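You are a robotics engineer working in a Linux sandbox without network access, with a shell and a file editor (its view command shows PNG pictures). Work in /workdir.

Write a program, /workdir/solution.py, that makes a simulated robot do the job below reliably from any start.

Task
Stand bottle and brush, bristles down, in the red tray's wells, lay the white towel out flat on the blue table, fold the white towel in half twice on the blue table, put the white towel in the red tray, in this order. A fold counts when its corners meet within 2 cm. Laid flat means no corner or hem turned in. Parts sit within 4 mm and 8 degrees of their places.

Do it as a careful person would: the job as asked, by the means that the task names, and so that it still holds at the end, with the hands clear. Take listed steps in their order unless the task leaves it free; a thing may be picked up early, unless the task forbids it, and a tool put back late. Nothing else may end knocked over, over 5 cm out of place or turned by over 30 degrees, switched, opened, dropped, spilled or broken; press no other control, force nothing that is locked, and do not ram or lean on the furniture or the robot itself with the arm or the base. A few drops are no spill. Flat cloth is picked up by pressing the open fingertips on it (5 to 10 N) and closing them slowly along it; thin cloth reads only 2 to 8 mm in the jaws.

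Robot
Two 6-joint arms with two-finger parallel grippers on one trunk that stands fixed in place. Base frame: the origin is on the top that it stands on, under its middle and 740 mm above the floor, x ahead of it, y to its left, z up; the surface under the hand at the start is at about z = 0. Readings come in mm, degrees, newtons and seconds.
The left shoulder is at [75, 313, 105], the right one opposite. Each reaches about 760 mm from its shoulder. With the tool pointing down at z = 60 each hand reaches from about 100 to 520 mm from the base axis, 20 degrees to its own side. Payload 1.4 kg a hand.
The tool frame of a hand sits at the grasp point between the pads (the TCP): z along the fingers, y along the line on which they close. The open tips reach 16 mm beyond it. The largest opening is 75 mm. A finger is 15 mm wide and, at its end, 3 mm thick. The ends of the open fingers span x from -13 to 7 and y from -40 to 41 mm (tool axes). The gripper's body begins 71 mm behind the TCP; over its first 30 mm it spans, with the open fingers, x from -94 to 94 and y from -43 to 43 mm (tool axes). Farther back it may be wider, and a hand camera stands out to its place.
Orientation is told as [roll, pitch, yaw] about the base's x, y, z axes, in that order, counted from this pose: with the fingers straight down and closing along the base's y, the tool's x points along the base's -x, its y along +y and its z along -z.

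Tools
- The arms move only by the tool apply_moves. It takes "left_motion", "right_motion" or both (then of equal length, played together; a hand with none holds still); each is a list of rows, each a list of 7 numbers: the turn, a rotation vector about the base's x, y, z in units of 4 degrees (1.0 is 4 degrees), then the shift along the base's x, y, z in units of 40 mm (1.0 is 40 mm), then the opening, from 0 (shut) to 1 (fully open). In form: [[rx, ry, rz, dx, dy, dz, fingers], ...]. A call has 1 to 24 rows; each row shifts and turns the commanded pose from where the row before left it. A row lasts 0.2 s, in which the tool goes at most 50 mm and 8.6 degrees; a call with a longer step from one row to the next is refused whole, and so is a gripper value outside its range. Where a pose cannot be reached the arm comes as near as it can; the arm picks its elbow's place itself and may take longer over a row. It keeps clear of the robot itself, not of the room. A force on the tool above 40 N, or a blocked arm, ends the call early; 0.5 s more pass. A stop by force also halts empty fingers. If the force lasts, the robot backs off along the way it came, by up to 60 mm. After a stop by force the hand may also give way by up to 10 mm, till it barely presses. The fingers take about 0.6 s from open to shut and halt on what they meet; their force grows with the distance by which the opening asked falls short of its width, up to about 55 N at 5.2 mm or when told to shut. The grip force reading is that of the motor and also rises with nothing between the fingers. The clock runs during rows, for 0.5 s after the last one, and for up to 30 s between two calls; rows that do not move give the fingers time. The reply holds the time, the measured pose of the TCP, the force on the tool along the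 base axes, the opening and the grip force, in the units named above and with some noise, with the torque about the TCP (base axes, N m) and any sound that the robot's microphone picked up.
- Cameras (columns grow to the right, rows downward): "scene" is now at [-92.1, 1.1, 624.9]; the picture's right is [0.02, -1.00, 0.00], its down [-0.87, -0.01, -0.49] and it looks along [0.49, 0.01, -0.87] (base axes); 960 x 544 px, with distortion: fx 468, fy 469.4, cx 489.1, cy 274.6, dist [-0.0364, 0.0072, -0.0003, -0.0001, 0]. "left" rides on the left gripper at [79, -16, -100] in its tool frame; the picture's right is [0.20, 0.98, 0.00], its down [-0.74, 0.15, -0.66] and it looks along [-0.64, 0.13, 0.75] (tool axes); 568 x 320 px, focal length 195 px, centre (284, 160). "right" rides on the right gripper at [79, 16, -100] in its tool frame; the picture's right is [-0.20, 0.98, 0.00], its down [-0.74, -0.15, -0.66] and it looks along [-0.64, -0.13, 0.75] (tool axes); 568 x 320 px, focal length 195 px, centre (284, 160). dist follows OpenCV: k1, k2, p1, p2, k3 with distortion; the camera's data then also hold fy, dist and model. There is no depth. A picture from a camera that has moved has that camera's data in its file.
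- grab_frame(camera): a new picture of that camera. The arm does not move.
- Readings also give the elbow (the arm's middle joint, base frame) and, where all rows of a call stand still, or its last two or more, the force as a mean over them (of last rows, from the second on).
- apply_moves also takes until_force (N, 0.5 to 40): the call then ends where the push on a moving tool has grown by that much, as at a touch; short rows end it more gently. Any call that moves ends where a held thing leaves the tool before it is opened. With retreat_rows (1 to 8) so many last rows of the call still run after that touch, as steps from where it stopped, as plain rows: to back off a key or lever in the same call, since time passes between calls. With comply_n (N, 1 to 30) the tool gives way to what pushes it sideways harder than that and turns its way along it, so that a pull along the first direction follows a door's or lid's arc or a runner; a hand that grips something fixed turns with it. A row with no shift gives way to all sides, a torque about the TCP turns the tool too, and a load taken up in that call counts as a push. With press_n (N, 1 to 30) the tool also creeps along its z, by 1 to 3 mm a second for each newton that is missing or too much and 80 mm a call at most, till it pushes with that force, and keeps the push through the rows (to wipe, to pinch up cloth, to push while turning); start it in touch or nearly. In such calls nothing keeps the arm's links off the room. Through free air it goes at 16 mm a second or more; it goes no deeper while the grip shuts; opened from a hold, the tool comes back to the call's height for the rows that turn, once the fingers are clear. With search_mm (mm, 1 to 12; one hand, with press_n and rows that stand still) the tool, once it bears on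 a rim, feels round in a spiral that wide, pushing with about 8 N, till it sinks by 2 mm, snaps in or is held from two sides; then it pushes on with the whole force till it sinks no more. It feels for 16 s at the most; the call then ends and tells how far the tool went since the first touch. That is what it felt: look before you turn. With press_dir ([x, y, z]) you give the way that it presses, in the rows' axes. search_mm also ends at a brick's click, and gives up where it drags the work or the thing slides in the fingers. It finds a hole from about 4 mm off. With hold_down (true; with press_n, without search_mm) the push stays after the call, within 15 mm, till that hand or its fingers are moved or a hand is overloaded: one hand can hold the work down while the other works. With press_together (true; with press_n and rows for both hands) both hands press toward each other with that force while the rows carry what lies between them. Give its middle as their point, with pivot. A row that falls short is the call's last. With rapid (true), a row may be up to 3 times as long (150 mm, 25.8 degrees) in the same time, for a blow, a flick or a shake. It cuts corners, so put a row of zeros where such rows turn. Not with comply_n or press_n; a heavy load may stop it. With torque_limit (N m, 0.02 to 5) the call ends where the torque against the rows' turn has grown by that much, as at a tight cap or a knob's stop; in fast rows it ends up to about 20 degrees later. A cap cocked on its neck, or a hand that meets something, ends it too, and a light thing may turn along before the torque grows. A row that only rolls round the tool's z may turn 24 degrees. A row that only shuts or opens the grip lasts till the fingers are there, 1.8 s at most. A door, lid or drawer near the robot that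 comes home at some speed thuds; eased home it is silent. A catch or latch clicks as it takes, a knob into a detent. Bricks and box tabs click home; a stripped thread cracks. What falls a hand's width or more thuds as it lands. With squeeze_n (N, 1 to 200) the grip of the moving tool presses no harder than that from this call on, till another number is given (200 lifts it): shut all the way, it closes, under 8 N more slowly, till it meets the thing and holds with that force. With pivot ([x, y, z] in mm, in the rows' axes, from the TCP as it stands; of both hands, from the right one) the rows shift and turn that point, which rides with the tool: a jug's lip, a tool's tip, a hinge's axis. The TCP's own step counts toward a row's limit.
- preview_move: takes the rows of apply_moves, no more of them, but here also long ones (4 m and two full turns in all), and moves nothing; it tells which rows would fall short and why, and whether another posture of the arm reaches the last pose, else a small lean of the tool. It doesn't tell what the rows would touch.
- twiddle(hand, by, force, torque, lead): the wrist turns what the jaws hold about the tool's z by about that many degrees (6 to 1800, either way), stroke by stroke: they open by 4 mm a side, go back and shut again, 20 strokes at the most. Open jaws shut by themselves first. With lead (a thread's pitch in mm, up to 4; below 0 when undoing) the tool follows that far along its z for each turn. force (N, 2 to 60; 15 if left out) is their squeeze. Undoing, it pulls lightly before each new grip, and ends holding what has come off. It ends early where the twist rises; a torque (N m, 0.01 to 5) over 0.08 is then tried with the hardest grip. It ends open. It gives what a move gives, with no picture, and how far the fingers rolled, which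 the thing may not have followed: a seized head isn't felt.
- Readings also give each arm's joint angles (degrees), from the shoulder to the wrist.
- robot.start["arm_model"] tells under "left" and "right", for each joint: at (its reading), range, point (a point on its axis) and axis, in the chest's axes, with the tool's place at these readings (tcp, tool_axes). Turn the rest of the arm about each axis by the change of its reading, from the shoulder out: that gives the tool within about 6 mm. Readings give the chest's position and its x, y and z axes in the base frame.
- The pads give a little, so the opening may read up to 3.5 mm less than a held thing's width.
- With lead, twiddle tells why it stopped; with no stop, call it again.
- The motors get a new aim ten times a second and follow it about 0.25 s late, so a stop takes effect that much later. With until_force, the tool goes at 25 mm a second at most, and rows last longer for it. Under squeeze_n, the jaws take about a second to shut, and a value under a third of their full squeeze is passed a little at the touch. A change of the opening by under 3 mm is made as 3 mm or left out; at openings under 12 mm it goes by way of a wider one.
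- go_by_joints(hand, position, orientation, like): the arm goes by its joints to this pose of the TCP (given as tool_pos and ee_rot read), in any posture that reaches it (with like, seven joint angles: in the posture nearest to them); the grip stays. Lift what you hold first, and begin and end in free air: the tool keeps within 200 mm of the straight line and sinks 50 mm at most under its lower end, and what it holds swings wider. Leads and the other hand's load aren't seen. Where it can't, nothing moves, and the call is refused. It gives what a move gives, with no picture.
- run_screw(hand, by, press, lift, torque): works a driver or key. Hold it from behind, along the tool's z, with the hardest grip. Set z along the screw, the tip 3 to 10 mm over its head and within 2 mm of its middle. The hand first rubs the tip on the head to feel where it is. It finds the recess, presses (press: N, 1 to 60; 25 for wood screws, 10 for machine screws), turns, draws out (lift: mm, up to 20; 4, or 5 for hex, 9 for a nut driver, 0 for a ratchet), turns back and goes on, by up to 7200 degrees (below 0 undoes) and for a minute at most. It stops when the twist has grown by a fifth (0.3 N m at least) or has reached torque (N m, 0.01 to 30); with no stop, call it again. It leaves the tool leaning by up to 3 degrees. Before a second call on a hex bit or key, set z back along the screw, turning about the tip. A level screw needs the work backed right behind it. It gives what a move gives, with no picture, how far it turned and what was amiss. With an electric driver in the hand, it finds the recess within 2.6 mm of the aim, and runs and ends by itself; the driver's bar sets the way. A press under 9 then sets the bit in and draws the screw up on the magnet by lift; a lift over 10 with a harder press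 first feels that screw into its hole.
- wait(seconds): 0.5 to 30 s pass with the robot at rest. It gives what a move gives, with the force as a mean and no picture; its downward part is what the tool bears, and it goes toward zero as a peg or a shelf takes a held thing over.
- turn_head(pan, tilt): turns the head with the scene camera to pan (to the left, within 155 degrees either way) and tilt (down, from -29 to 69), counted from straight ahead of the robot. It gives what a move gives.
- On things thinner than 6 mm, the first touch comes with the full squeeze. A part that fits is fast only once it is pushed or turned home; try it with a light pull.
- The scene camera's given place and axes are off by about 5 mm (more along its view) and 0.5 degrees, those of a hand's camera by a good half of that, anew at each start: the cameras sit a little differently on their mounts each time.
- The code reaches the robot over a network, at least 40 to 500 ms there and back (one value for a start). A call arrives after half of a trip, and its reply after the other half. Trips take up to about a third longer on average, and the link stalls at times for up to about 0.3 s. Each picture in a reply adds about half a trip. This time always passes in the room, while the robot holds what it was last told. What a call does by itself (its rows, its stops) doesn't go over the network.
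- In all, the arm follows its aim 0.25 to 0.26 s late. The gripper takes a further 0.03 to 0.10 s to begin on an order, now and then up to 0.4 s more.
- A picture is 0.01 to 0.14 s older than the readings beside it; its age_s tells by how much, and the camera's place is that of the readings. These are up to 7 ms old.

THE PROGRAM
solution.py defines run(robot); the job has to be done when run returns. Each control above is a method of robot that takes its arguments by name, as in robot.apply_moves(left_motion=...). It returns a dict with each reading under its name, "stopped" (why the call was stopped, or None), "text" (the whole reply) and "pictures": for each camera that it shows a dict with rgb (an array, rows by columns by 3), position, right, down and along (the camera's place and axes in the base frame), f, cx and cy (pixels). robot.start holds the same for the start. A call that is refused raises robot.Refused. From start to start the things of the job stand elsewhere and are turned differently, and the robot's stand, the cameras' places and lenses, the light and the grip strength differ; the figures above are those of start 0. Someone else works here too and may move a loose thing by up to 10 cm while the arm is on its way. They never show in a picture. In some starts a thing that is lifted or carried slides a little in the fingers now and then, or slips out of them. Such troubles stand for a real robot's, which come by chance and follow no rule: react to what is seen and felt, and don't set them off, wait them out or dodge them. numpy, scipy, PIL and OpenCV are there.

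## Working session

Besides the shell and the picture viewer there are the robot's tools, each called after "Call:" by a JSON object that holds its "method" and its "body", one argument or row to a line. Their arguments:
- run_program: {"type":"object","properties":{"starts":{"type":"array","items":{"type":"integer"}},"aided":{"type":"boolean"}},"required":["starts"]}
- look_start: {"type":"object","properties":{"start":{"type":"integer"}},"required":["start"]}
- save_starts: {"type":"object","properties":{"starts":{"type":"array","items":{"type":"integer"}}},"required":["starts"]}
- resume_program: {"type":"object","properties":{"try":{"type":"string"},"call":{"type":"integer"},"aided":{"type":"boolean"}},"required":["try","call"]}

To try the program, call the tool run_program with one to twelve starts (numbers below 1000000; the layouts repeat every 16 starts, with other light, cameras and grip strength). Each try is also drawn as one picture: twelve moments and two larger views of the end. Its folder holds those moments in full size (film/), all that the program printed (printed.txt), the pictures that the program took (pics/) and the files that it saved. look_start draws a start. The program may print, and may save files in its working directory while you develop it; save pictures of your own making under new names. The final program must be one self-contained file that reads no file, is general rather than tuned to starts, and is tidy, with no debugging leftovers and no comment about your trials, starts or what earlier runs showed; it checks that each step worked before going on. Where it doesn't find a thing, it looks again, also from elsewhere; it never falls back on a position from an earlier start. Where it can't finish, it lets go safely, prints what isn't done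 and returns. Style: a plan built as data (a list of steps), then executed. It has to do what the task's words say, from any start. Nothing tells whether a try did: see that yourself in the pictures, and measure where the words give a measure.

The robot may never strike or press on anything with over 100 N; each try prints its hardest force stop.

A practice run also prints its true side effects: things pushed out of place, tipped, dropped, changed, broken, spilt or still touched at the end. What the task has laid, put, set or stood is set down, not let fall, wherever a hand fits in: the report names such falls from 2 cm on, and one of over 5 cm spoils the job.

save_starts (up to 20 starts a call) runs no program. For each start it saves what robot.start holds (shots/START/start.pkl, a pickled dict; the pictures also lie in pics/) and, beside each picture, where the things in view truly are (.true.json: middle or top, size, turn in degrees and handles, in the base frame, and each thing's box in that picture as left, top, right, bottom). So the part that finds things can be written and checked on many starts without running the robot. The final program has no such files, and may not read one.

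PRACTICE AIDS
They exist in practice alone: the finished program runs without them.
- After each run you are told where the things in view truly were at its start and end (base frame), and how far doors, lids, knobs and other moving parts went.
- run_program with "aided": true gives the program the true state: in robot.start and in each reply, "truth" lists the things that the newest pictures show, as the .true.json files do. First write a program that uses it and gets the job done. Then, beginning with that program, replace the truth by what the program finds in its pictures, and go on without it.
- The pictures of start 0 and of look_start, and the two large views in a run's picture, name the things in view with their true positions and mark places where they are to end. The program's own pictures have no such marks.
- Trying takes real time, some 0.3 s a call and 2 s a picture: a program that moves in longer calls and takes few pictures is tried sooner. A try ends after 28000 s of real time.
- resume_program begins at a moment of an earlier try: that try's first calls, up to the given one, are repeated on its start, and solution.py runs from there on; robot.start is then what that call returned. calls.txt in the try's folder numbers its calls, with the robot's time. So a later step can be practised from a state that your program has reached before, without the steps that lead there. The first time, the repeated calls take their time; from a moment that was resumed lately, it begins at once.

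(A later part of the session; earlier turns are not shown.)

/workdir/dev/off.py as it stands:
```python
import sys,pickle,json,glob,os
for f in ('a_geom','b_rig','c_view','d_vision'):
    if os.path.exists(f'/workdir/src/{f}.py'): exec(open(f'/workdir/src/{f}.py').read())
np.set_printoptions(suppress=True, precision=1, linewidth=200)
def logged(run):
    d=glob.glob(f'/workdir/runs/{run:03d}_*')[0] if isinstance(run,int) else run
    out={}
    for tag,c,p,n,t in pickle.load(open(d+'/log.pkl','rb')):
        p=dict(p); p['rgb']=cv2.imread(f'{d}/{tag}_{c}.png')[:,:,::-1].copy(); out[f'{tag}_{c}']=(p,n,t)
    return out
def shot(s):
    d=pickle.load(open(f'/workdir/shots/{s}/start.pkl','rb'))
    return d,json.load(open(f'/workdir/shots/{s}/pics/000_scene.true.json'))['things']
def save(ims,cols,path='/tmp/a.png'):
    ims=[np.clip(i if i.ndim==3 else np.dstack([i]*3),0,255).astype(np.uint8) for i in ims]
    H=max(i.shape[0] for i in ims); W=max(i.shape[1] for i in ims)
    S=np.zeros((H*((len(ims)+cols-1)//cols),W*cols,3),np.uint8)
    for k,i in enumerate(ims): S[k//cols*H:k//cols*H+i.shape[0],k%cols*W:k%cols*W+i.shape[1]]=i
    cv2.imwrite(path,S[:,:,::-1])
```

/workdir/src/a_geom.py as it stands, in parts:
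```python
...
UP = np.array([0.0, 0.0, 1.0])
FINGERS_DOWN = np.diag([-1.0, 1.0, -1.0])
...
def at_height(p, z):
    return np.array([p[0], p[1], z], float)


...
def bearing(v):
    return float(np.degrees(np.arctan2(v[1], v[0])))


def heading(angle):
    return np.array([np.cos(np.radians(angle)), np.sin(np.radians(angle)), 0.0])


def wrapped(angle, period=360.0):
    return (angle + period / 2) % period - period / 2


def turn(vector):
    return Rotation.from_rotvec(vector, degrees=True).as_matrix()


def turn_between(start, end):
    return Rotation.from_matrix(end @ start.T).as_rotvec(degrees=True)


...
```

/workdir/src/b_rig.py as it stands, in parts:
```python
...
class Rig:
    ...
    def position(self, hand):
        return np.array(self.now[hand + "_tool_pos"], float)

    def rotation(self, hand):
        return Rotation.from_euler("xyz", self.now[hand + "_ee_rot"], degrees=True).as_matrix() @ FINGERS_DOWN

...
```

```bash
cd /workdir; for s in 4 6 7; do echo "== $s"; head -12 runs/021_start$s/printed.txt | cut -c1-220; done; cat > /tmp/t.py <<'E'
exec(open('/workdir/dev/off.py').read())
ims=[]
for s in (4,6,7,1):
    L=logged(f'/workdir/runs/021_start{s}')
    ims+=[L[k][0]['rgb'][:260,130:470] for k in ('01_left','02_left','03_left','04_left','06_left')]
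save(ims,5)
E
python3 /tmp/t.py
```

```text
== 4
pre        t=8.2 L [414.9, 335.6, 142.4] [0.5, -3.7, 7.0] F[-3.8, -0.1, -2.9] o75.0 g0.1 
moved [0. 0. 0.]
at         t=13.3 L [413.9, 335.3, 59.4] [-0.3, -1.2, 5.6] F[3.5, 1.1, 8.3] o75.0 g0.0 
shut       t=16.7 L [411.3, 332.5, 60.6] [-1.1, -0.9, 5.5] F[2.1, 0.2, 7.1] o41.4 g29.2 
{'name': 'green spotter bottle', 'centre': [411.0, 330.0, 64.0], 'size': [38.0, 38.0, 124.0], 'yaw': -111.0, 'tilt': 11, 'foot_top_z': [-1.0, 129.0]}
over       t=22.8 L [221.6, 333.9, 101.8] [-0.8, 0.0, 19.3] F[-0.1, -0.4, -1.4] o36.9 g28.4 
{'name': 'green spotter bottle', 'centre': [220.0, 335.0, 100.0], 'size': [38.0, 38.0, 124.0], 'yaw': -99.0, 'tilt': 11, 'foot_top_z': [34.0, 165.0]} well [220.2 331.    0. ]
over       t=24.8 L [222.1, 329.6, 101.6] [-0.8, 0.0, 19.5] F[0.7, 1.0, -0.4] o36.9 g29.1 
{'name': 'green spotter bottle', 'centre': [220.0, 331.0, 100.0], 'size': [38.0, 38.0, 124.0], 'yaw': -99.0, 'tilt': 11, 'foot_top_z': [34.0, 165.0]}
in         t=26.1 L [221.4, 329.2, 93.4] [-0.8, 0.0, 19.4] F[0.7, 1.0, 1.7] o36.9 g28.8 
pressed    t=28.8 L [221.2, 329.2, 93.1] [-0.8, 0.0, 19.4] F[0.7, 1.3, 5.7] o36.9 g29.0 
{'name': 'green spotter bottle', 'centre': [219.0, 330.0, 91.0], 'size': [38.0, 38.0, 124.0], 'yaw': -99.0, 'tilt': 11, 'foot_top_z': [25.0, 157.0]}
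== 6
pre        t=9.6 L [428.7, 159.2, 143.8] [0.0, -7.5, -20.5] F[-4.1, 1.8, -1.8] o74.9 g0.1 
moved [0. 0. 0.]
at         t=16.6 L [432.3, 156.3, 60.2] [-0.2, -1.5, -21.2] F[-0.3, -0.1, 1.0] o74.9 g0.2 
shut       t=21.4 L [431.5, 156.3, 59.2] [-0.3, -1.1, -21.2] F[-2.0, 0.8, 0.2] o44.2 g26.7 
{'name': 'green spotter bottle', 'centre': [430.0, 156.0, 64.0], 'size': [38.0, 38.0, 124.0], 'yaw': 116.0, 'tilt': 12, 'foot_top_z': [-2.0, 131.0]}
over       t=27.9 L [221.5, 332.6, 99.6] [-0.1, -1.4, 19.6] F[0.9, 0.2, -1.2] o44.2 g26.6 
{'name': 'green spotter bottle', 'centre': [224.0, 330.0, 105.0], 'size': [38.0, 38.0, 124.0], 'yaw': 157.0, 'tilt': 12, 'foot_top_z': [39.0, 172.0]} well [220.2 331.    0. ]
over       t=33.0 L [218.1, 333.9, 94.1] [0.0, -0.5, 19.7] F[-1.9, -1.3, -2.5] o44.2 g26.2 
{'name': 'green spotter bottle', 'centre': [220.0, 330.0, 100.0], 'size': [38.0, 38.0, 124.0], 'yaw': 157.0, 'tilt': 12, 'foot_top_z': [34.0, 166.0]}
in         t=35.2 L [221.7, 335.0, 86.9] [0.0, -1.1, 19.7] F[-0.2, 0.4, 1.1] o44.2 g26.5 
pressed    t=38.1 L [221.3, 334.9, 84.9] [-0.1, -1.0, 19.7] F[1.3, -0.2, 6.8] o44.2 g26.9 
{'name': 'green spotter bottle', 'centre': [223.0, 331.0, 91.0], 'size': [38.0, 38.0, 124.0], 'yaw': 157.0, 'tilt': 12, 'foot_top_z': [25.0, 157.0]}
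== 7
pre        t=11.9 L [430.1, 18.4, 140.7] [0.0, -18.2, -37.0] F[-6.3, 4.1, -2.8] o75.2 g0.1 
moved [0. 0. 0.]
at         t=14.9 L [450.6, 3.0, 57.5] [0.1, -16.9, -37.3] F[0.9, -1.1, 1.4] o75.2 g0.0 
shut       t=18.6 L [450.1, 3.2, 55.2] [-0.2, -16.6, -37.4] F[-0.4, 0.2, 0.9] o45.2 g25.6 
{'name': 'green spotter bottle', 'centre': [451.0, 4.0, 64.0], 'size': [38.0, 38.0, 124.0], 'yaw': 153.0, 'tilt': 12, 'foot_top_z': [-1.0, 129.0]}
over       t=25.8 L [221.3, 229.3, 96.3] [0.0, -15.6, 19.3] F[0.7, -0.2, -1.7] o45.2 g25.7 
{'name': 'green spotter bottle', 'centre': [225.0, 230.0, 106.0], 'size': [38.0, 38.0, 124.0], 'yaw': -150.0, 'tilt': 13, 'foot_top_z': [41.0, 171.0]} well [220.2 231.    0. ]
over       t=28.7 L [216.5, 230.3, 88.8] [0.1, -15.4, 19.4] F[0.6, -1.0, 0.7] o45.2 g26.4 
{'name': 'green spotter bottle', 'centre': [220.0, 231.0, 99.0], 'size': [38.0, 38.0, 124.0], 'yaw': -150.0, 'tilt': 13, 'foot_top_z': [34.0, 164.0]}
in         t=30.3 L [217.0, 229.7, 80.8] [-0.1, -15.6, 19.4] F[0.5, 0.3, 4.7] o45.2 g25.8 
pressed    t=33.0 L [217.2, 229.7, 80.7] [-0.2, -15.6, 19.5] F[-0.4, -1.4, 5.3] o45.2 g26.1 
{'name': 'green spotter bottle', 'centre': [221.0, 231.0, 91.0], 'size': [38.0, 38.0, 124.0], 'yaw': -150.0, 'tilt': 13, 'foot_top_z': [26.0, 156.0]}
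```

View /tmp/a.png

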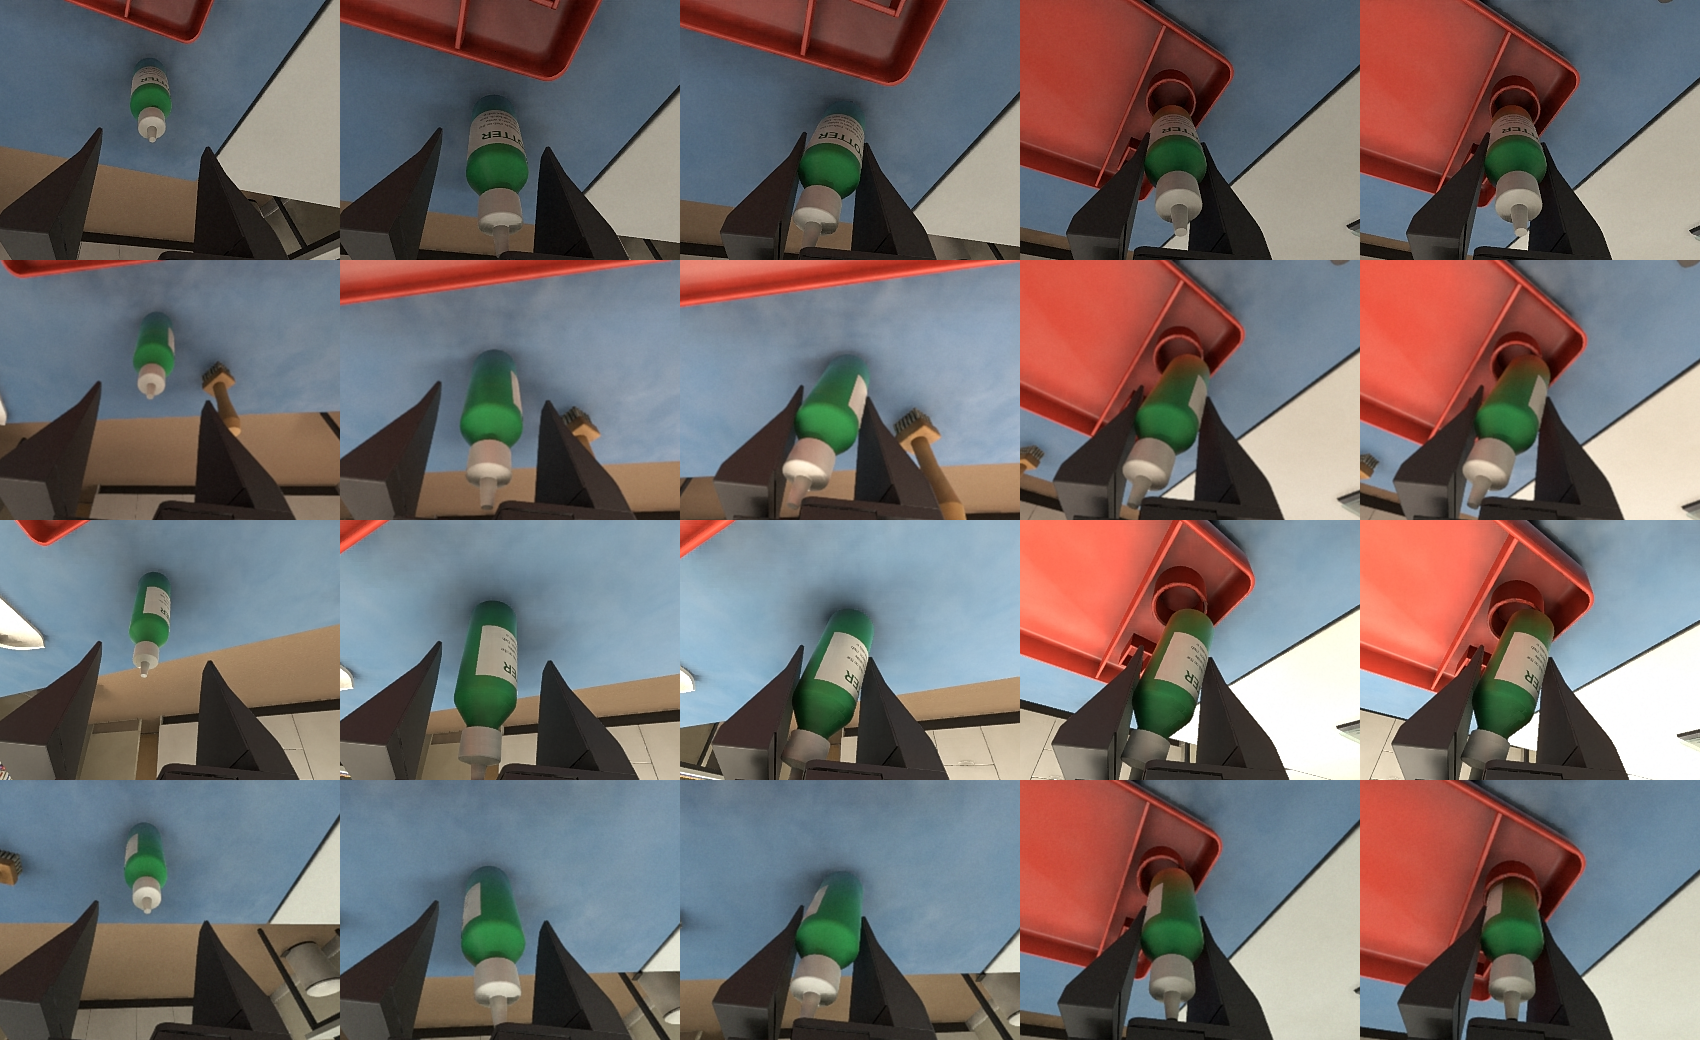

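```bash
cd /workdir; cat > /tmp/t.py <<'E'
exec(open('/workdir/dev/off.py').read())
ims=[]
for s in (4,6,7,1,2):
    L=logged(f'/workdir/runs/021_start{s}')
    ims+=[cv2.resize(L[k][0]['rgb'][20:200,180:400],None,fx=1.7,fy=1.7,interpolation=cv2.INTER_CUBIC) for k in ('11_left','12_left','13_left','15_left','16_left')]
save(ims,5)
E
python3 /tmp/t.py
```

```text
(no output)
```

View /tmp/a.png

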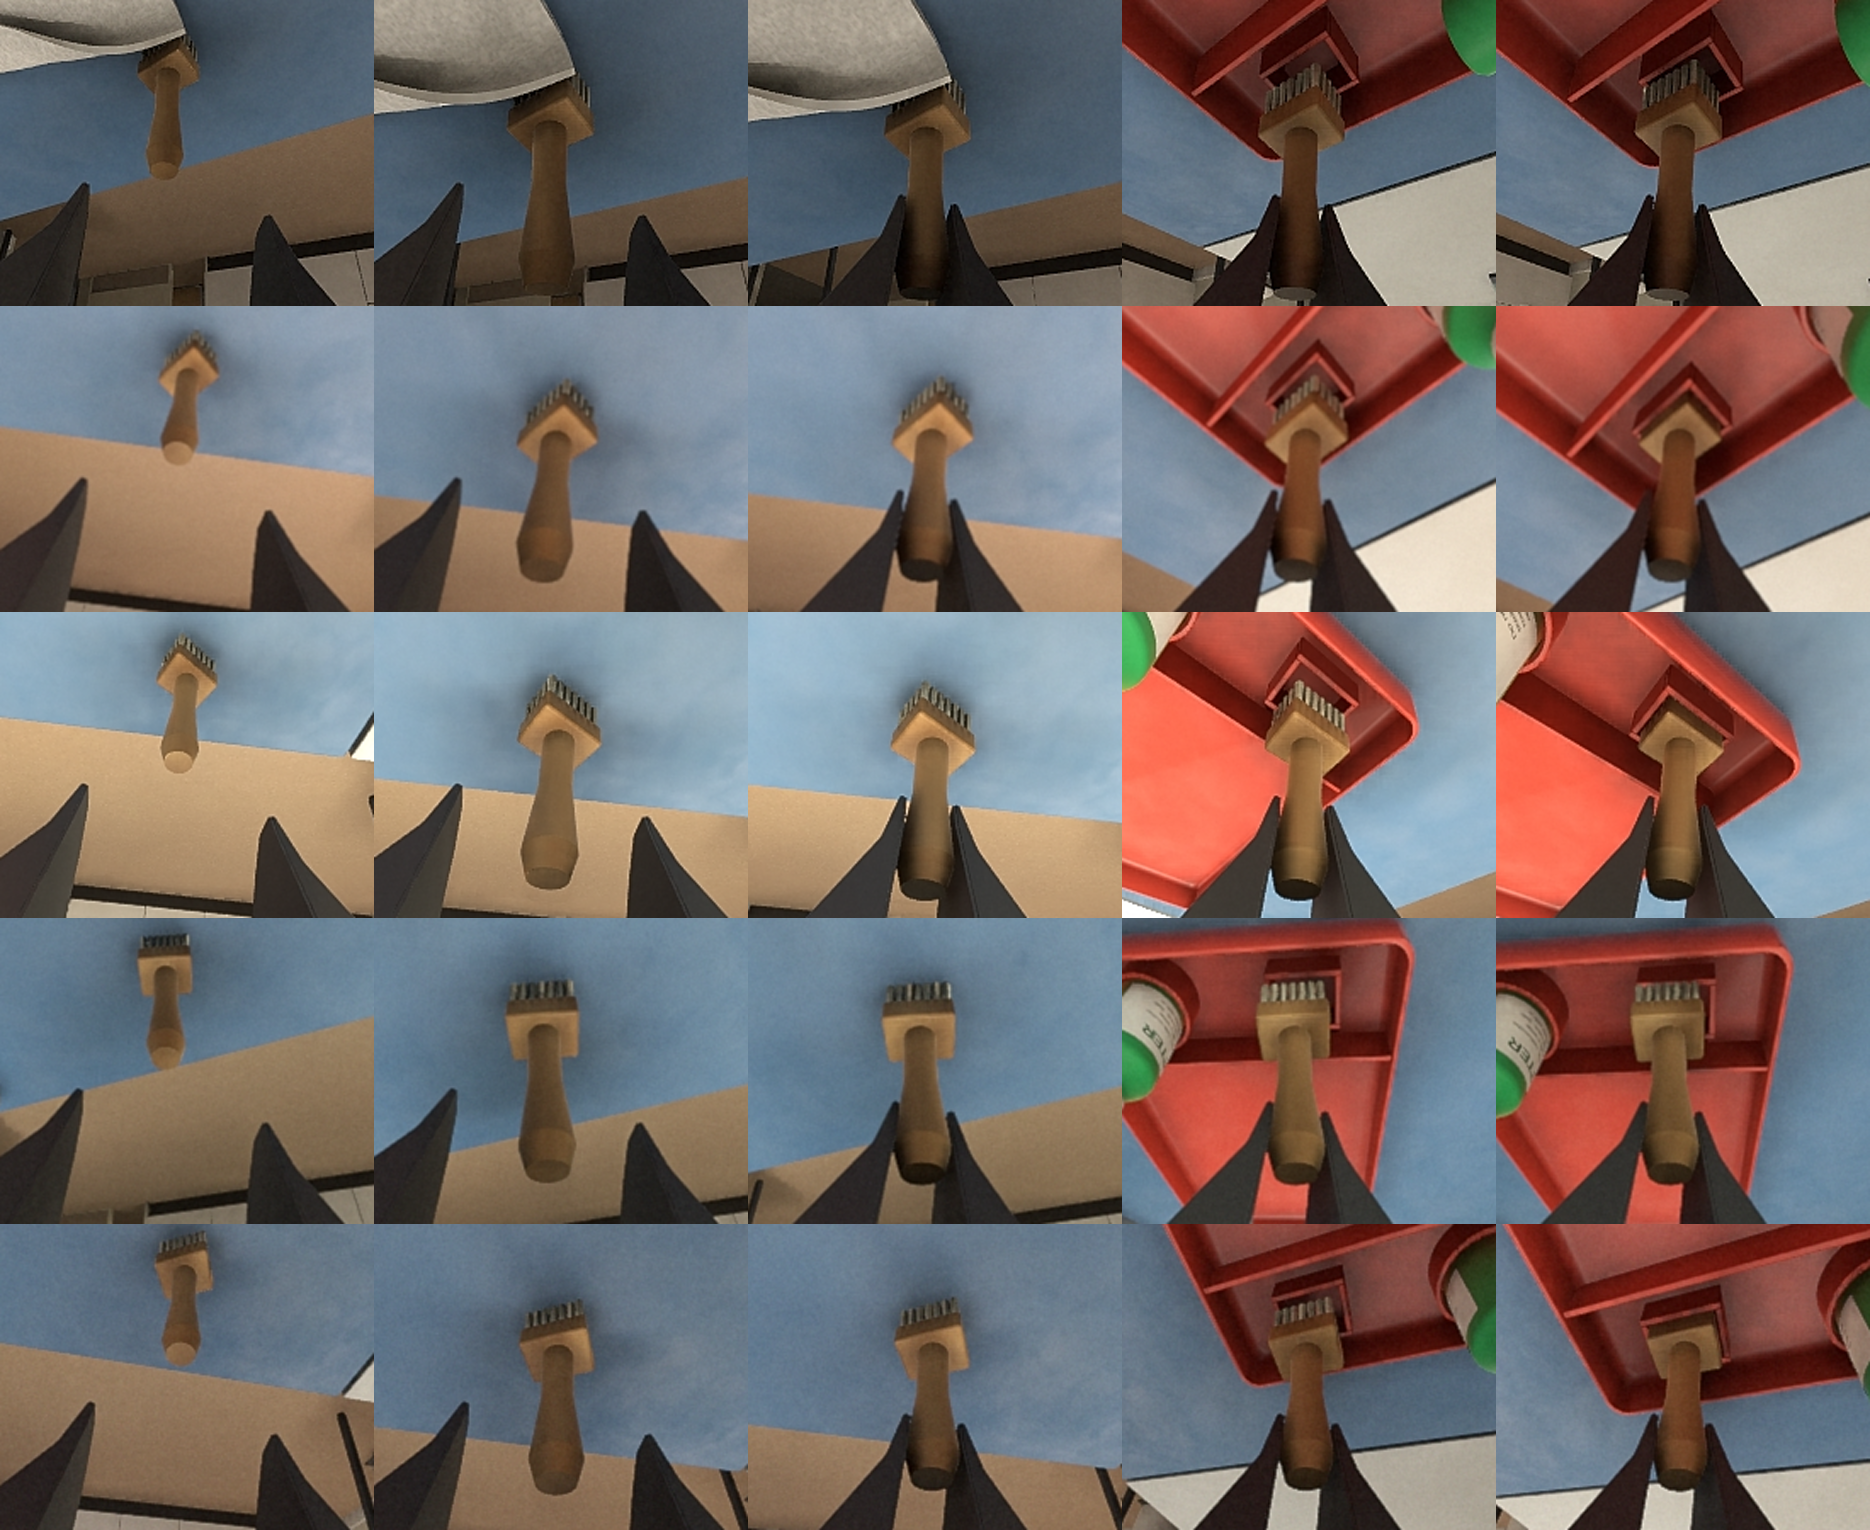

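```bash
cd /workdir; cat > /tmp/t.py <<'E'
exec(open('/workdir/dev/off.py').read())
np.set_printoptions(precision=2)
for s in (1,4,6,7):
    L=logged(f'/workdir/runs/021_start{s}')
    o=[]
    for k,(p,n,t) in L.items():
        if k[:2] not in('00','01','04','12','15','20','21','22'): continue
        lg=np.log(cv2.GaussianBlur(p['rgb'].astype(np.float32),(0,0),2)+4)
        b=lg[...,2]-lg[...,0]; g=lg[...,2]-lg[...,1]
        ok=(lg[...,1]>3.6)&(g>-0.1)
        top=np.percentile(b[ok],93); m=ok&(b>top-.15)
        print(s,k,round(m.mean(),2),np.median(lg[m]-lg[m][:,1:2],0)[[0,2]],np.exp(np.median(lg[m][:,1])).round(), np.percentile(b[m],[5,95]))
ims=[]
for s in (1,4,6,7):
    L=logged(f'/workdir/runs/021_start{s}')
    ims+=[cv2.resize(L['00_scene'][0]['rgb'],(568,320),interpolation=cv2.INTER_AREA),L['21_left'][0]['rgb'],L['22_right'][0]['rgb']]
save(ims,3)
E
python3 /tmp/t.py
```

```text
1 00_scene 0.24 [-0.2   0.17] 118.0 [0.3  0.45]
1 01_left 0.31 [-0.21  0.14] 131.0 [0.3  0.42]
1 04_left 0.16 [-0.21  0.13] 132.0 [0.27 0.41]
1 12_left 0.33 [-0.21  0.13] 142.0 [0.3  0.41]
1 15_left 0.29 [-0.23  0.15] 142.0 [0.29 0.42]
1 20_scene 0.24 [-0.2   0.17] 121.0 [0.3  0.45]
1 21_left 0.28 [-0.2   0.14] 125.0 [0.27 0.4 ]
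1 22_right 0.21 [-0.22  0.16] 106.0 [0.32 0.44]
4 00_scene 0.23 [-0.23  0.17] 119.0 [0.33 0.49]
4 01_left 0.28 [-0.18  0.15] 103.0 [0.24 0.39]
4 04_left 0.18 [-0.18  0.14] 101.0 [0.25 0.38]
4 12_left 0.26 [-0.18  0.14] 102.0 [0.27 0.39]
4 15_left 0.2 [-0.19  0.15] 115.0 [0.27 0.37]
4 20_scene 0.24 [-0.23  0.17] 120.0 [0.33 0.49]
4 21_left 0.42 [-0.18  0.14] 81.0 [0.27 0.38]
4 22_right 0.37 [-0.22  0.2 ] 109.0 [0.35 0.5 ]
6 00_scene 0.24 [-0.13  0.13] 107.0 [0.19 0.34]
6 01_left 0.35 [-0.13  0.11] 124.0 [0.19 0.32]
6 04_left 0.19 [-0.14  0.11] 137.0 [0.18 0.31]
6 12_left 0.4 [-0.12  0.11] 148.0 [0.19 0.31]
6 15_left 0.22 [-0.14  0.12] 145.0 [0.19 0.3 ]
6 20_scene 0.24 [-0.13  0.13] 111.0 [0.18 0.34]
6 21_left 0.3 [-0.11  0.11] 136.0 [0.16 0.3 ]
6 22_right 0.19 [-0.17  0.15] 122.0 [0.22 0.37]
7 00_scene 0.21 [-0.15  0.1 ] 115.0 [0.18 0.32]
7 01_left 0.29 [-0.18  0.1 ] 151.0 [0.23 0.34]
7 04_left 0.16 [-0.17  0.1 ] 175.0 [0.2  0.31]
7 12_left 0.3 [-0.17  0.1 ] 182.0 [0.21 0.33]
7 15_left 0.28 [-0.17  0.09] 185.0 [0.2  0.32]
7 20_scene 0.21 [-0.15  0.1 ] 116.0 [0.18 0.32]
7 21_left 0.36 [-0.17  0.1 ] 149.0 [0.21 0.33]
7 22_right 0.38 [-0.16  0.1 ] 128.0 [0.2  0.33]
```

View /tmp/a.png

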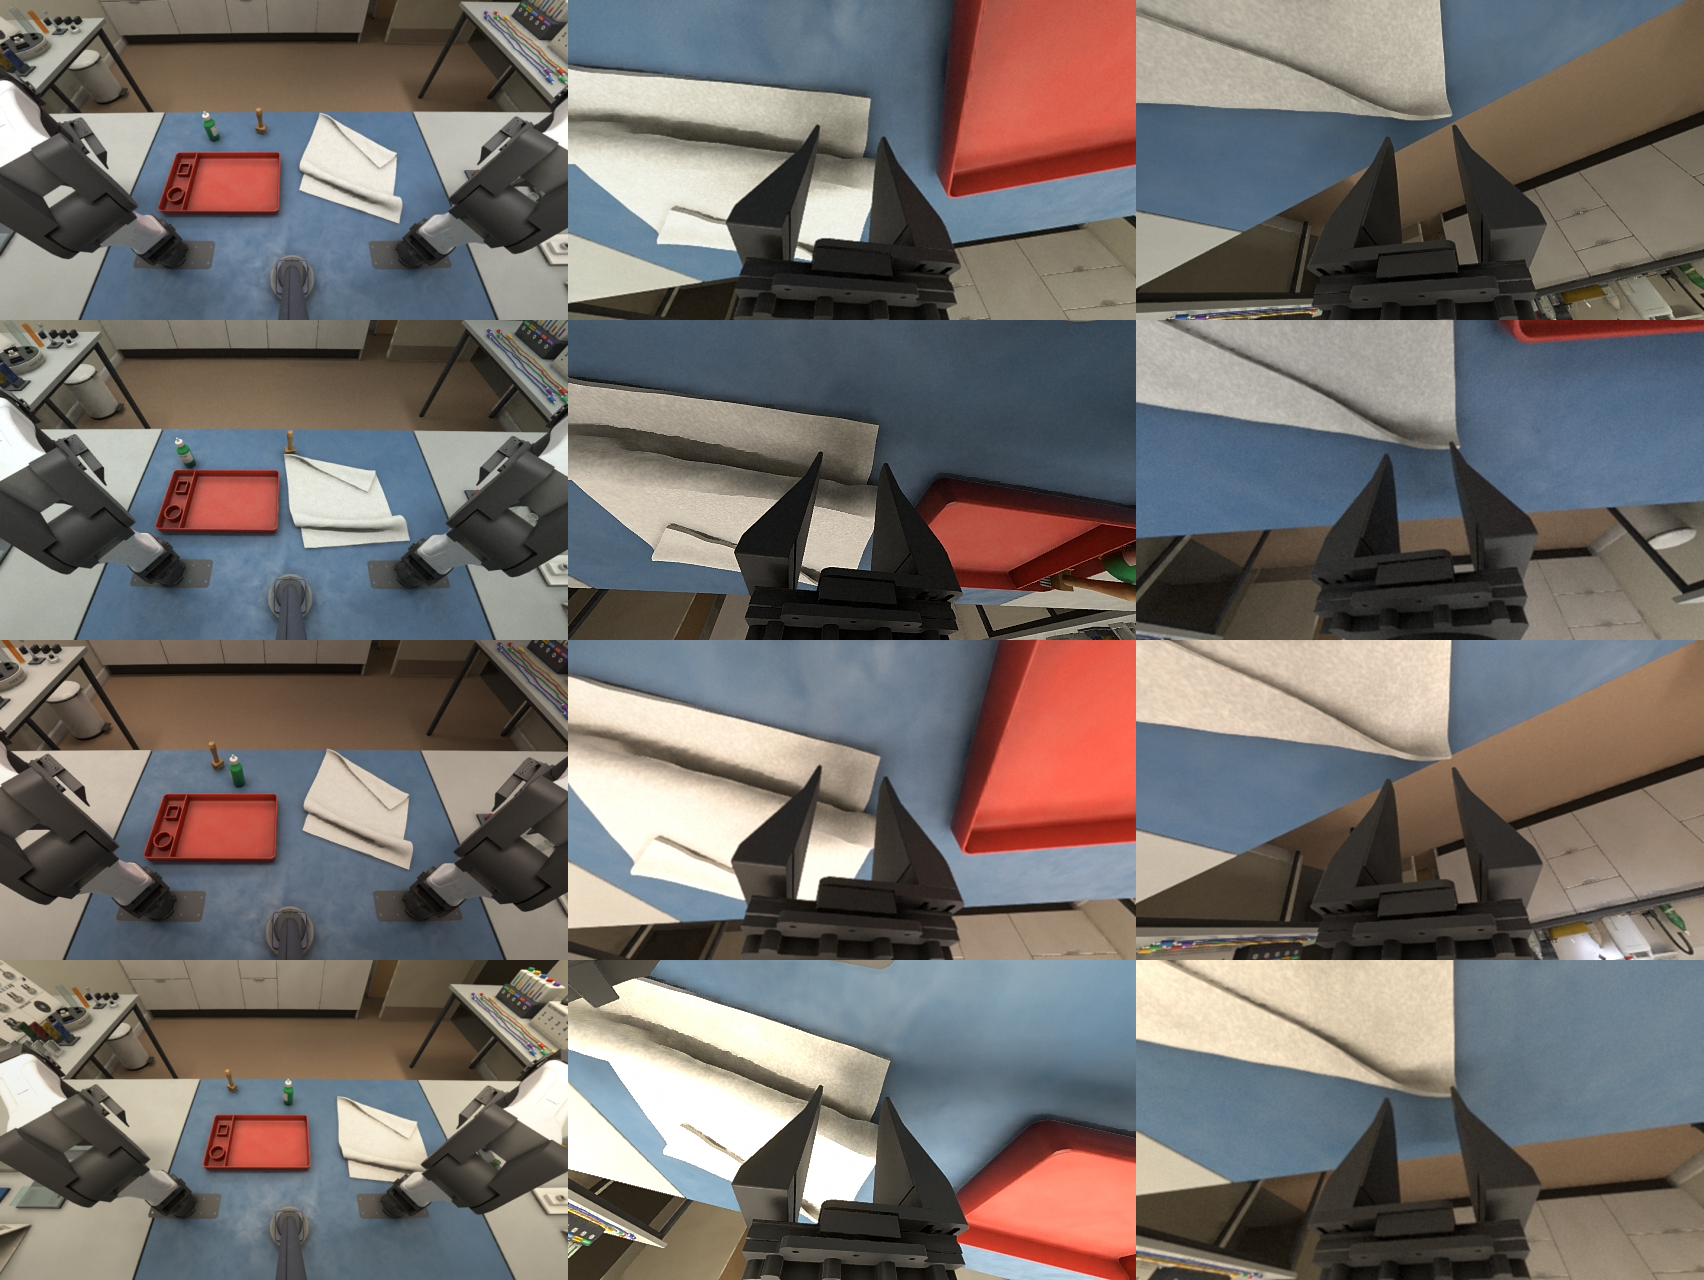

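```bash
cd /workdir; cat > src/c_view.py <<'E'
# ---------------------------------------------------------------- pictures

class View:
    """A picture with its camera's place, its colours taken relative to the blue table's."""

    def __init__(self, picture, shift=0.0):
        self.rgb = cv2.GaussianBlur(np.asarray(picture["rgb"], np.float32), (0, 0), 0.6)
        self.origin = np.array(picture["position"], float) + shift
        self.axes = np.array([picture["right"], picture["down"], picture["along"]], float)
        self.focal = np.array([picture["f"], picture.get("fy", picture["f"])], float)
        self.centre = np.array([picture["cx"], picture["cy"]], float) - 0.5
        self.distortion = np.array(picture.get("dist", np.zeros(5)), float)

        logs = np.log(self.rgb + 4)
        smooth = cv2.blur(logs, (7, 7)).reshape(-1, 3)
        smooth = smooth[(smooth[:, 1] > 3.6) & (smooth[:, 2] - smooth[:, 1] > -0.1)]
        blueness = smooth[:, 2] - smooth[:, 0]
        table = smooth[blueness > max(np.percentile(blueness, 95) - 0.15, 0.1)] if len(smooth) else smooth
        logs -= np.median(table, 0) if len(table) > 500 else np.float32([4.62, 4.79, 4.92])
        self.red, self.light, self.blue = logs[..., 0] - logs[..., 1], logs[..., 1], logs[..., 2] - logs[..., 1]
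        self.colour = np.dstack([self.red, self.blue, 0.4 * self.light])

    def mask(self, kind):
        red, blue, light = self.red, self.blue, self.light
        if kind == "table":
            found = (abs(red - blue) < 0.2) & (abs(red + blue) < 0.25) & (light > -0.9)
        elif kind == "white":
            found = (red - blue > 0.18) & (red - blue < 0.62) & (red > 0) & (red < 0.33) & (light > -0.35)
        elif kind == "red":
            found = (red > 0.6) & (red + blue > 0.25)
        elif kind == "green":
            found = (red < -0.15) & (blue < -0.3)
        else:
            found = (red > 0.25) & (blue < -0.35) & (red + blue < 0.25)
        return found.astype(np.float32)

    def project(self, points):
        local = (np.asarray(points, float) - self.origin) @ self.axes.T
        depth = np.maximum(local[..., 2], 1.0)
        x, y = local[..., 0] / depth, local[..., 1] / depth
        k1, k2, p1, p2, k3 = self.distortion
        r2 = np.minimum(x * x + y * y, 3.0)
        gain = 1 + r2 * (k1 + r2 * (k2 + r2 * k3))
        bent = [x * gain + 2 * p1 * x * y + p2 * (r2 + 2 * x * x), y * gain + 2 * p2 * x * y + p1 * (r2 + 2 * y * y)]
        return np.stack(bent, -1) * self.focal + self.centre

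    def on_plane(self, pixels, z):
        flat = (np.asarray(pixels, float) - self.centre) / self.focal
        straight = cv2.undistortPoints(flat.reshape(-1, 1, 2), np.eye(3), self.distortion).reshape(flat.shape)
        rays = straight @ self.axes[:2] + self.axes[2]
        return self.origin + rays * (z - self.origin[2]) / np.minimum(rays[..., 2:], -1e-3)

    def shows(self, pixels, margin):
        return np.all((pixels > margin) & (pixels < np.array(self.rgb.shape[1::-1]) - margin), -1)


def sample(image, pixels):
    """Interpolated values of an image at a two-dimensional array of pixels; zero outside it."""
    pixels = np.clip(pixels, -1e4, 1e4).astype(np.float32)
    return cv2.remap(image, pixels[..., 0], pixels[..., 1], cv2.INTER_LINEAR)


def grid(low, high, step, z):
    """Points of a level grid, x along the rows and y along the columns."""
    x, y = np.meshgrid(np.arange(low[0], high[0], step), np.arange(low[1], high[1], step))
    return np.dstack([x, y, np.full(x.shape, float(z))])


E
cat > src/d_shapes.py <<'E'
# ---------------------------------------------------------------- shapes of the hard things

def ring(radius, z, centre=(0, 0), count=24):
    return np.array([radius * heading(angle) + at_height(centre, z) for angle in np.arange(count) * 360 / count])


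def rectangle(half_x, half_y, z, centre=(0, 0)):
    return np.array([[1, 1, 0], [-1, 1, 0], [-1, -1, 0], [1, -1, 0]]) * [half_x, half_y, 0] + at_height(centre, z)


def along_loop(points, pixels, spacing):
    """Evenly spaced points on a closed line, and the line's normals in the picture."""
    sides = np.roll(pixels, -1, 0) - pixels
    lengths = np.clip(np.linalg.norm(sides, axis=1), 1e-6, 1000)
    ends = np.cumsum(lengths)
    marks = np.arange(spacing / 2, ends[-1], spacing)
    side = np.searchsorted(ends, marks)
    rest = ((ends[side] - marks) / lengths[side])[:, None]
    return (points[side] * rest + np.roll(points, -1, 0)[side] * (1 - rest),
            sides[side][:, ::-1] * [1, -1] / lengths[side, None])


class Solid:
    """A thing made of convex pieces, known by its outline."""

    def __init__(self, *pieces):
        self.pieces = [np.vstack(piece) for piece in pieces]

    def edges(self, view, position, rotation):
        hulls = []
        for piece in self.pieces:
            points = piece @ rotation.T + position
            pixels = view.project(points).astype(np.float32)
            order = cv2.convexHull(pixels, returnPoints=False)[:, 0]
            hulls.append((points[order], pixels[order]))
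        points, normals = map(np.vstack, zip(*(along_loop(*hull, 2.0) for hull in hulls)))
        free = [all(cv2.pointPolygonTest(pixels, tuple(pixel), False) < 0 for _, pixels in hulls)
                for pixel in view.project(points) + 0.7 * normals]
        return points[free], normals[free]

    @staticmethod
    def contrast(view, strips):
        colour = sample(view.colour, strips)
        step = np.roll(colour, 2, 1) + np.roll(colour, 3, 1) - np.roll(colour, -2, 1) - np.roll(colour, -3, 1)
        return np.linalg.norm(step, axis=2) / 2


class Ridges:
    """A red thing known by the bright tops of its walls."""

    def __init__(self, *loops):
        self.loops = loops

    def edges(self, view, position, rotation):
        loops = [loop @ rotation.T + position for loop in self.loops]
        loops = [along_loop(loop, loop[:, :2], 3.0) for loop in loops]
        points, across = map(np.vstack, zip(*loops))
        lengthwise = view.project(points + np.c_[-across[:, 1], across[:, 0], 0 * across[:, 0]]) - view.project(points)
        return points, lengthwise[:, ::-1] * [1, -1] / np.maximum(np.linalg.norm(lengthwise, axis=1), 1e-6)[:, None]

    @staticmethod
    def contrast(view, strips):
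        red = sample(view.rgb[..., 0], strips)
        sides = np.maximum(np.roll(red, 5, 1), np.roll(red, -5, 1)) + (np.roll(red, 5, 1) + np.roll(red, -5, 1)) / 2
        return 2 * np.maximum(red - sides / 2, 0) / (red + 10) * (sample(view.red, strips) > 0.5)


BOTTLE = Solid([ring(19, 0), ring(19, 74), ring(8.5, 93)], [ring(10.5, 94), ring(10.5, 110)],
               [ring(3.5, 110), ring(1.8, 124)])
BRUSH = Solid([rectangle(14.5, 10.5, 0), rectangle(14.5, 10.5, 20)], [rectangle(17, 13, 20), rectangle(17, 13, 32)],
              [ring(7, 32), ring(7, 62)], [ring(7, 62), ring(10, 96), ring(7.5, 106)])
ROUND_WELL, SQUARE_WELL = np.array([-44.8, 131.0, 4.0]), np.array([44.9, 131.0, 4.0])
TRAY = Ridges(np.vstack([ring(11.6, 35, corner)[np.arange(6 * i, 6 * i + 7) % 24]
                         for i, corner in enumerate(rectangle(86.6, 151.6, 0))]),
              np.array([[-95, 98.6, 32.6], [95, 98.6, 32.6]]),
              ring(21.9, 29.6, ROUND_WELL), rectangle(19.1, 15.1, 23.8, SQUARE_WELL))


def fit_shape(view, shape, position, rotation, pivot, slack, widths=(8, 6, 4, 3, 2, 1.5, 1.5)):
    """Move a shape onto its edges in a picture.

    slack is how far it is expected to be turned about the pivot (degrees) and shifted (mm), per base axis.
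    Returns its position, its rotation and the share of its edges that the picture confirms.
    """
    offsets = np.arange(-2 * widths[0] - 3, 2 * widths[0] + 3.1, 0.5)
    change, confirmed = np.zeros(6), 0.0
    for width in widths:
        spin = turn(change[:3])
        points, normals = shape.edges(view, spin @ (position - pivot) + pivot + change[3:], spin @ rotation)
        seen = view.shows(view.project(points), 6)
        points, normals = points[seen], normals[seen]
        if len(points) < 12:
            return position, rotation, 0.0
        pixels = view.project(points)
        contrast = shape.contrast(view, pixels[:, None] + offsets[:, None] * normals[:, None])
        belief = (np.minimum(contrast, 0.3 + 0.3 * contrast) ** 3 * np.exp(-0.5 * (offsets / width) ** 2)
                  * (abs(offsets) < 2 * widths[0]))
        belief *= abs(offsets - offsets[belief.argmax(1), None]) < 1.6
        found = belief @ offsets / (belief.sum(1) + 1e-12)
        weight = np.clip(contrast[np.arange(len(points)), belief.argmax(1)] / 0.25, 0, 1) ** 2
        moves = [np.cross(np.radians(axis), points - pivot - change[3:]) for axis in np.eye(3)] + list(np.eye(3))
        effect = np.array([np.sum((view.project(points + move) - pixels) * normals, 1) for move in moves]).T
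        step = np.zeros(6)
        for _ in range(6):
            trust = weight / (1 + ((found - effect @ step) / (0.3 * width)) ** 2) / (1 + 0.25 * width ** 2)
            step = np.linalg.solve(effect.T @ (effect * trust[:, None]) + np.diag(1 / np.square(slack)),
                                   effect.T @ (trust * found) - change / np.square(slack))
        change += step
        confirmed = float(np.mean(weight * np.exp(-(found - effect @ step) ** 2)))
    spin = turn(change[:3])
    return spin @ (position - pivot) + pivot + change[3:], spin @ rotation, confirmed


E
sed -i "s/for f in ('a_geom','b_rig','c_view','d_vision')/for f in ('a_geom','b_rig','c_view','d_shapes','e_find')/" dev/off.py
cat >> dev/off.py <<'E'
def overlay(view,items,box=None,k=2):
    im=cv2.resize(view.rgb,None,fx=k,fy=k,interpolation=cv2.INTER_CUBIC).copy()
    for shape,p,R in items:
        for q in (view.project(shape.edges(view,p,R)[0])+.5)*k-.5:
            if abs(q).max()<1e4: im[int(np.clip(round(q[1]),0,im.shape[0]-1)),int(np.clip(round(q[0]),0,im.shape[1]-1))]=(255,255,0)
    return im if box is None else im[box[1]*k:box[3]*k,box[0]*k:box[2]*k]
def tru(t,n):
    x=[q for q in t if n in q['name']]
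    return x[-1] if x else None
def hand(n,h='left'):
    return np.array(n[h+'_tool_pos'],float),Rotation.from_euler('xyz',n[h+'_ee_rot'],degrees=True).as_matrix()@FINGERS_DOWN
E
cat > /tmp/t.py <<'E'
exec(open('/workdir/dev/off.py').read())
import time
ims=[]
for s in (1,2,4,5,6,7):
    L=logged(f'/workdir/runs/021_start{s}')
    T0=L['00_scene'][2]; tr=at_height(tru(T0,'red tray')['centre'],0)
    for k in ('04_left','14_left','15_left'):
        p,n,t=L[k]; v=View(p); P,R=hand(n); t0=time.time()
        a,Ra,q=fit_shape(v,TRAY,tr,np.eye(3),P,[4,4,4,6,6,6],(14,10,8,6,4,3,2,1.5,1.5))
        name,shape=('bottle',BOTTLE) if k[0]=='0' else ('brush',BRUSH)
        x=tru(t,name); H=x['size'][2]/2
        yaw=x['yaw']-90
        b,Rb,q2=fit_shape(v,shape,np.array(x['centre'])-UP*H,turn(UP*yaw),P,[6,6,8,5,5,5])
        # part centre relative to tray
        c=Ra.T@(b+Rb[:,2]*H-a)+tr; Rr=Ra.T@Rb
        print(s,k,'tray',round(q,2),turn_between(np.eye(3),Ra),Ra.T@(P-a)+tr-P,'part',round(q2,2),'err',c-x['centre'],'tilt',round(np.degrees(np.arccos(Rr[2,2]))),x['tilt'],'yaw',round(wrapped(bearing(Rr[:,0])-yaw,180)),round(time.time()-t0,2))
        if k!='15_left': ims.append(overlay(v,[(TRAY,a,Ra),(shape,b,Rb)],(170,0,400,230)))
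save(ims,4)
E
python3 /tmp/t.py
```

```text
1 04_left tray 0.68 [-3.  -0.6  5.4] [-1.1  6.5 -0.3] part 0.72 err [-1.7 -0.7  1.1] tilt 5 3 yaw -3 0.05
1 14_left tray 0.44 [-3.2 -0.5  5.8] [ 6.  -2.7  0.2] part 0.82 err [0.7 3.3 2.6] tilt 5 5 yaw 2 0.06
1 15_left tray 0.45 [-3.2 -0.5  5.6] [ 6.2 -1.   0.3] part 0.82 err [0.8 4.  2.4] tilt 5 5 yaw 1 0.06
2 04_left tray 0.74 [-1.4  3.8  1.8] [-2.3 -0.  -0.7] part 0.72 err [-2.2 -0.9  0.5] tilt 2 3 yaw 1 0.05
2 14_left tray 0.75 [-0.9  3.4  2. ] [-1.1 -1.3  1.6] part 0.83 err [-1.3 -2.2  1.3] tilt 4 4 yaw 0 0.05
2 15_left tray 0.75 [-0.9  3.3  2. ] [-0.8 -1.1  1.6] part 0.88 err [-1.6 -2.1  1.3] tilt 4 4 yaw -1 0.04
4 04_left tray 0.76 [-1.6 -0.4  2.3] [-1.7  0.1 -2.8] part 0.52 err [-6.4 -5.2 -0.2] tilt 2 11 yaw 3 0.04
4 14_left tray 0.72 [-2.  -1.   1.7] [-1.  -2.4 -3.6] part 0.74 err [ 3.1 -1.  -3.2] tilt 2 2 yaw 0 0.04
4 15_left tray 0.7 [-2.1 -1.   1.7] [-1.1 -2.6 -3.5] part 0.73 err [ 3.5 -0.7 -3.1] tilt 2 2 yaw 0 0.04
5 04_left tray 0.8 [-3.2  1.1  1.2] [-0.7  3.8  0.8] part 0.58 err [-2.1 -1.5  1.9] tilt 4 3 yaw 0 0.05
5 14_left tray 0.48 [-3.   1.3  1.7] [0.8 4.4 1. ] part 0.83 err [-4.   5.8  2.9] tilt 3 4 yaw 3 0.05
5 15_left tray 0.48 [-2.9  1.3  1.7] [1.5 4.6 0.8] part 0.83 err [-3.6  5.1  2.7] tilt 1 4 yaw 1 0.05
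6 04_left tray 0.65 [ 1.9  0.4 -3.1] [ 2.6 -1.1  0.8] part 0.36 err [-0.6 -2.1  0.5] tilt 13 12 yaw 4 0.05
6 14_left tray 0.75 [ 2.9  0.2 -2.5] [ 1.1 -0.4  1.3] part 0.8 err [-1.7 -0.4  0.2] tilt 3 2 yaw 2 0.04
6 15_left tray 0.76 [ 2.9  0.2 -2.5] [ 1.2 -0.9  1.2] part 0.77 err [-1.6 -1.2  0.5] tilt 3 2 yaw 2 0.04
7 04_left tray 0.73 [ 0.6 -0.8 -1.8] [ 1.8  1.4 -2.1] part 0.6 err [-0.5  0.2 -0.4] tilt 13 13 yaw 2 0.05
7 14_left tray 0.54 [ 0.6 -1.7 -2. ] [-1.9  1.  -1. ] part 0.83 err [-2.3  3.6  1.5] tilt 2 1 yaw 0 0.05
7 15_left tray 0.46 [ 0.7 -1.6 -1.9] [-2.4  0.8 -0.4] part 0.83 err [-2.4  3.6  1.5] tilt 2 1 yaw 1 0.05
```

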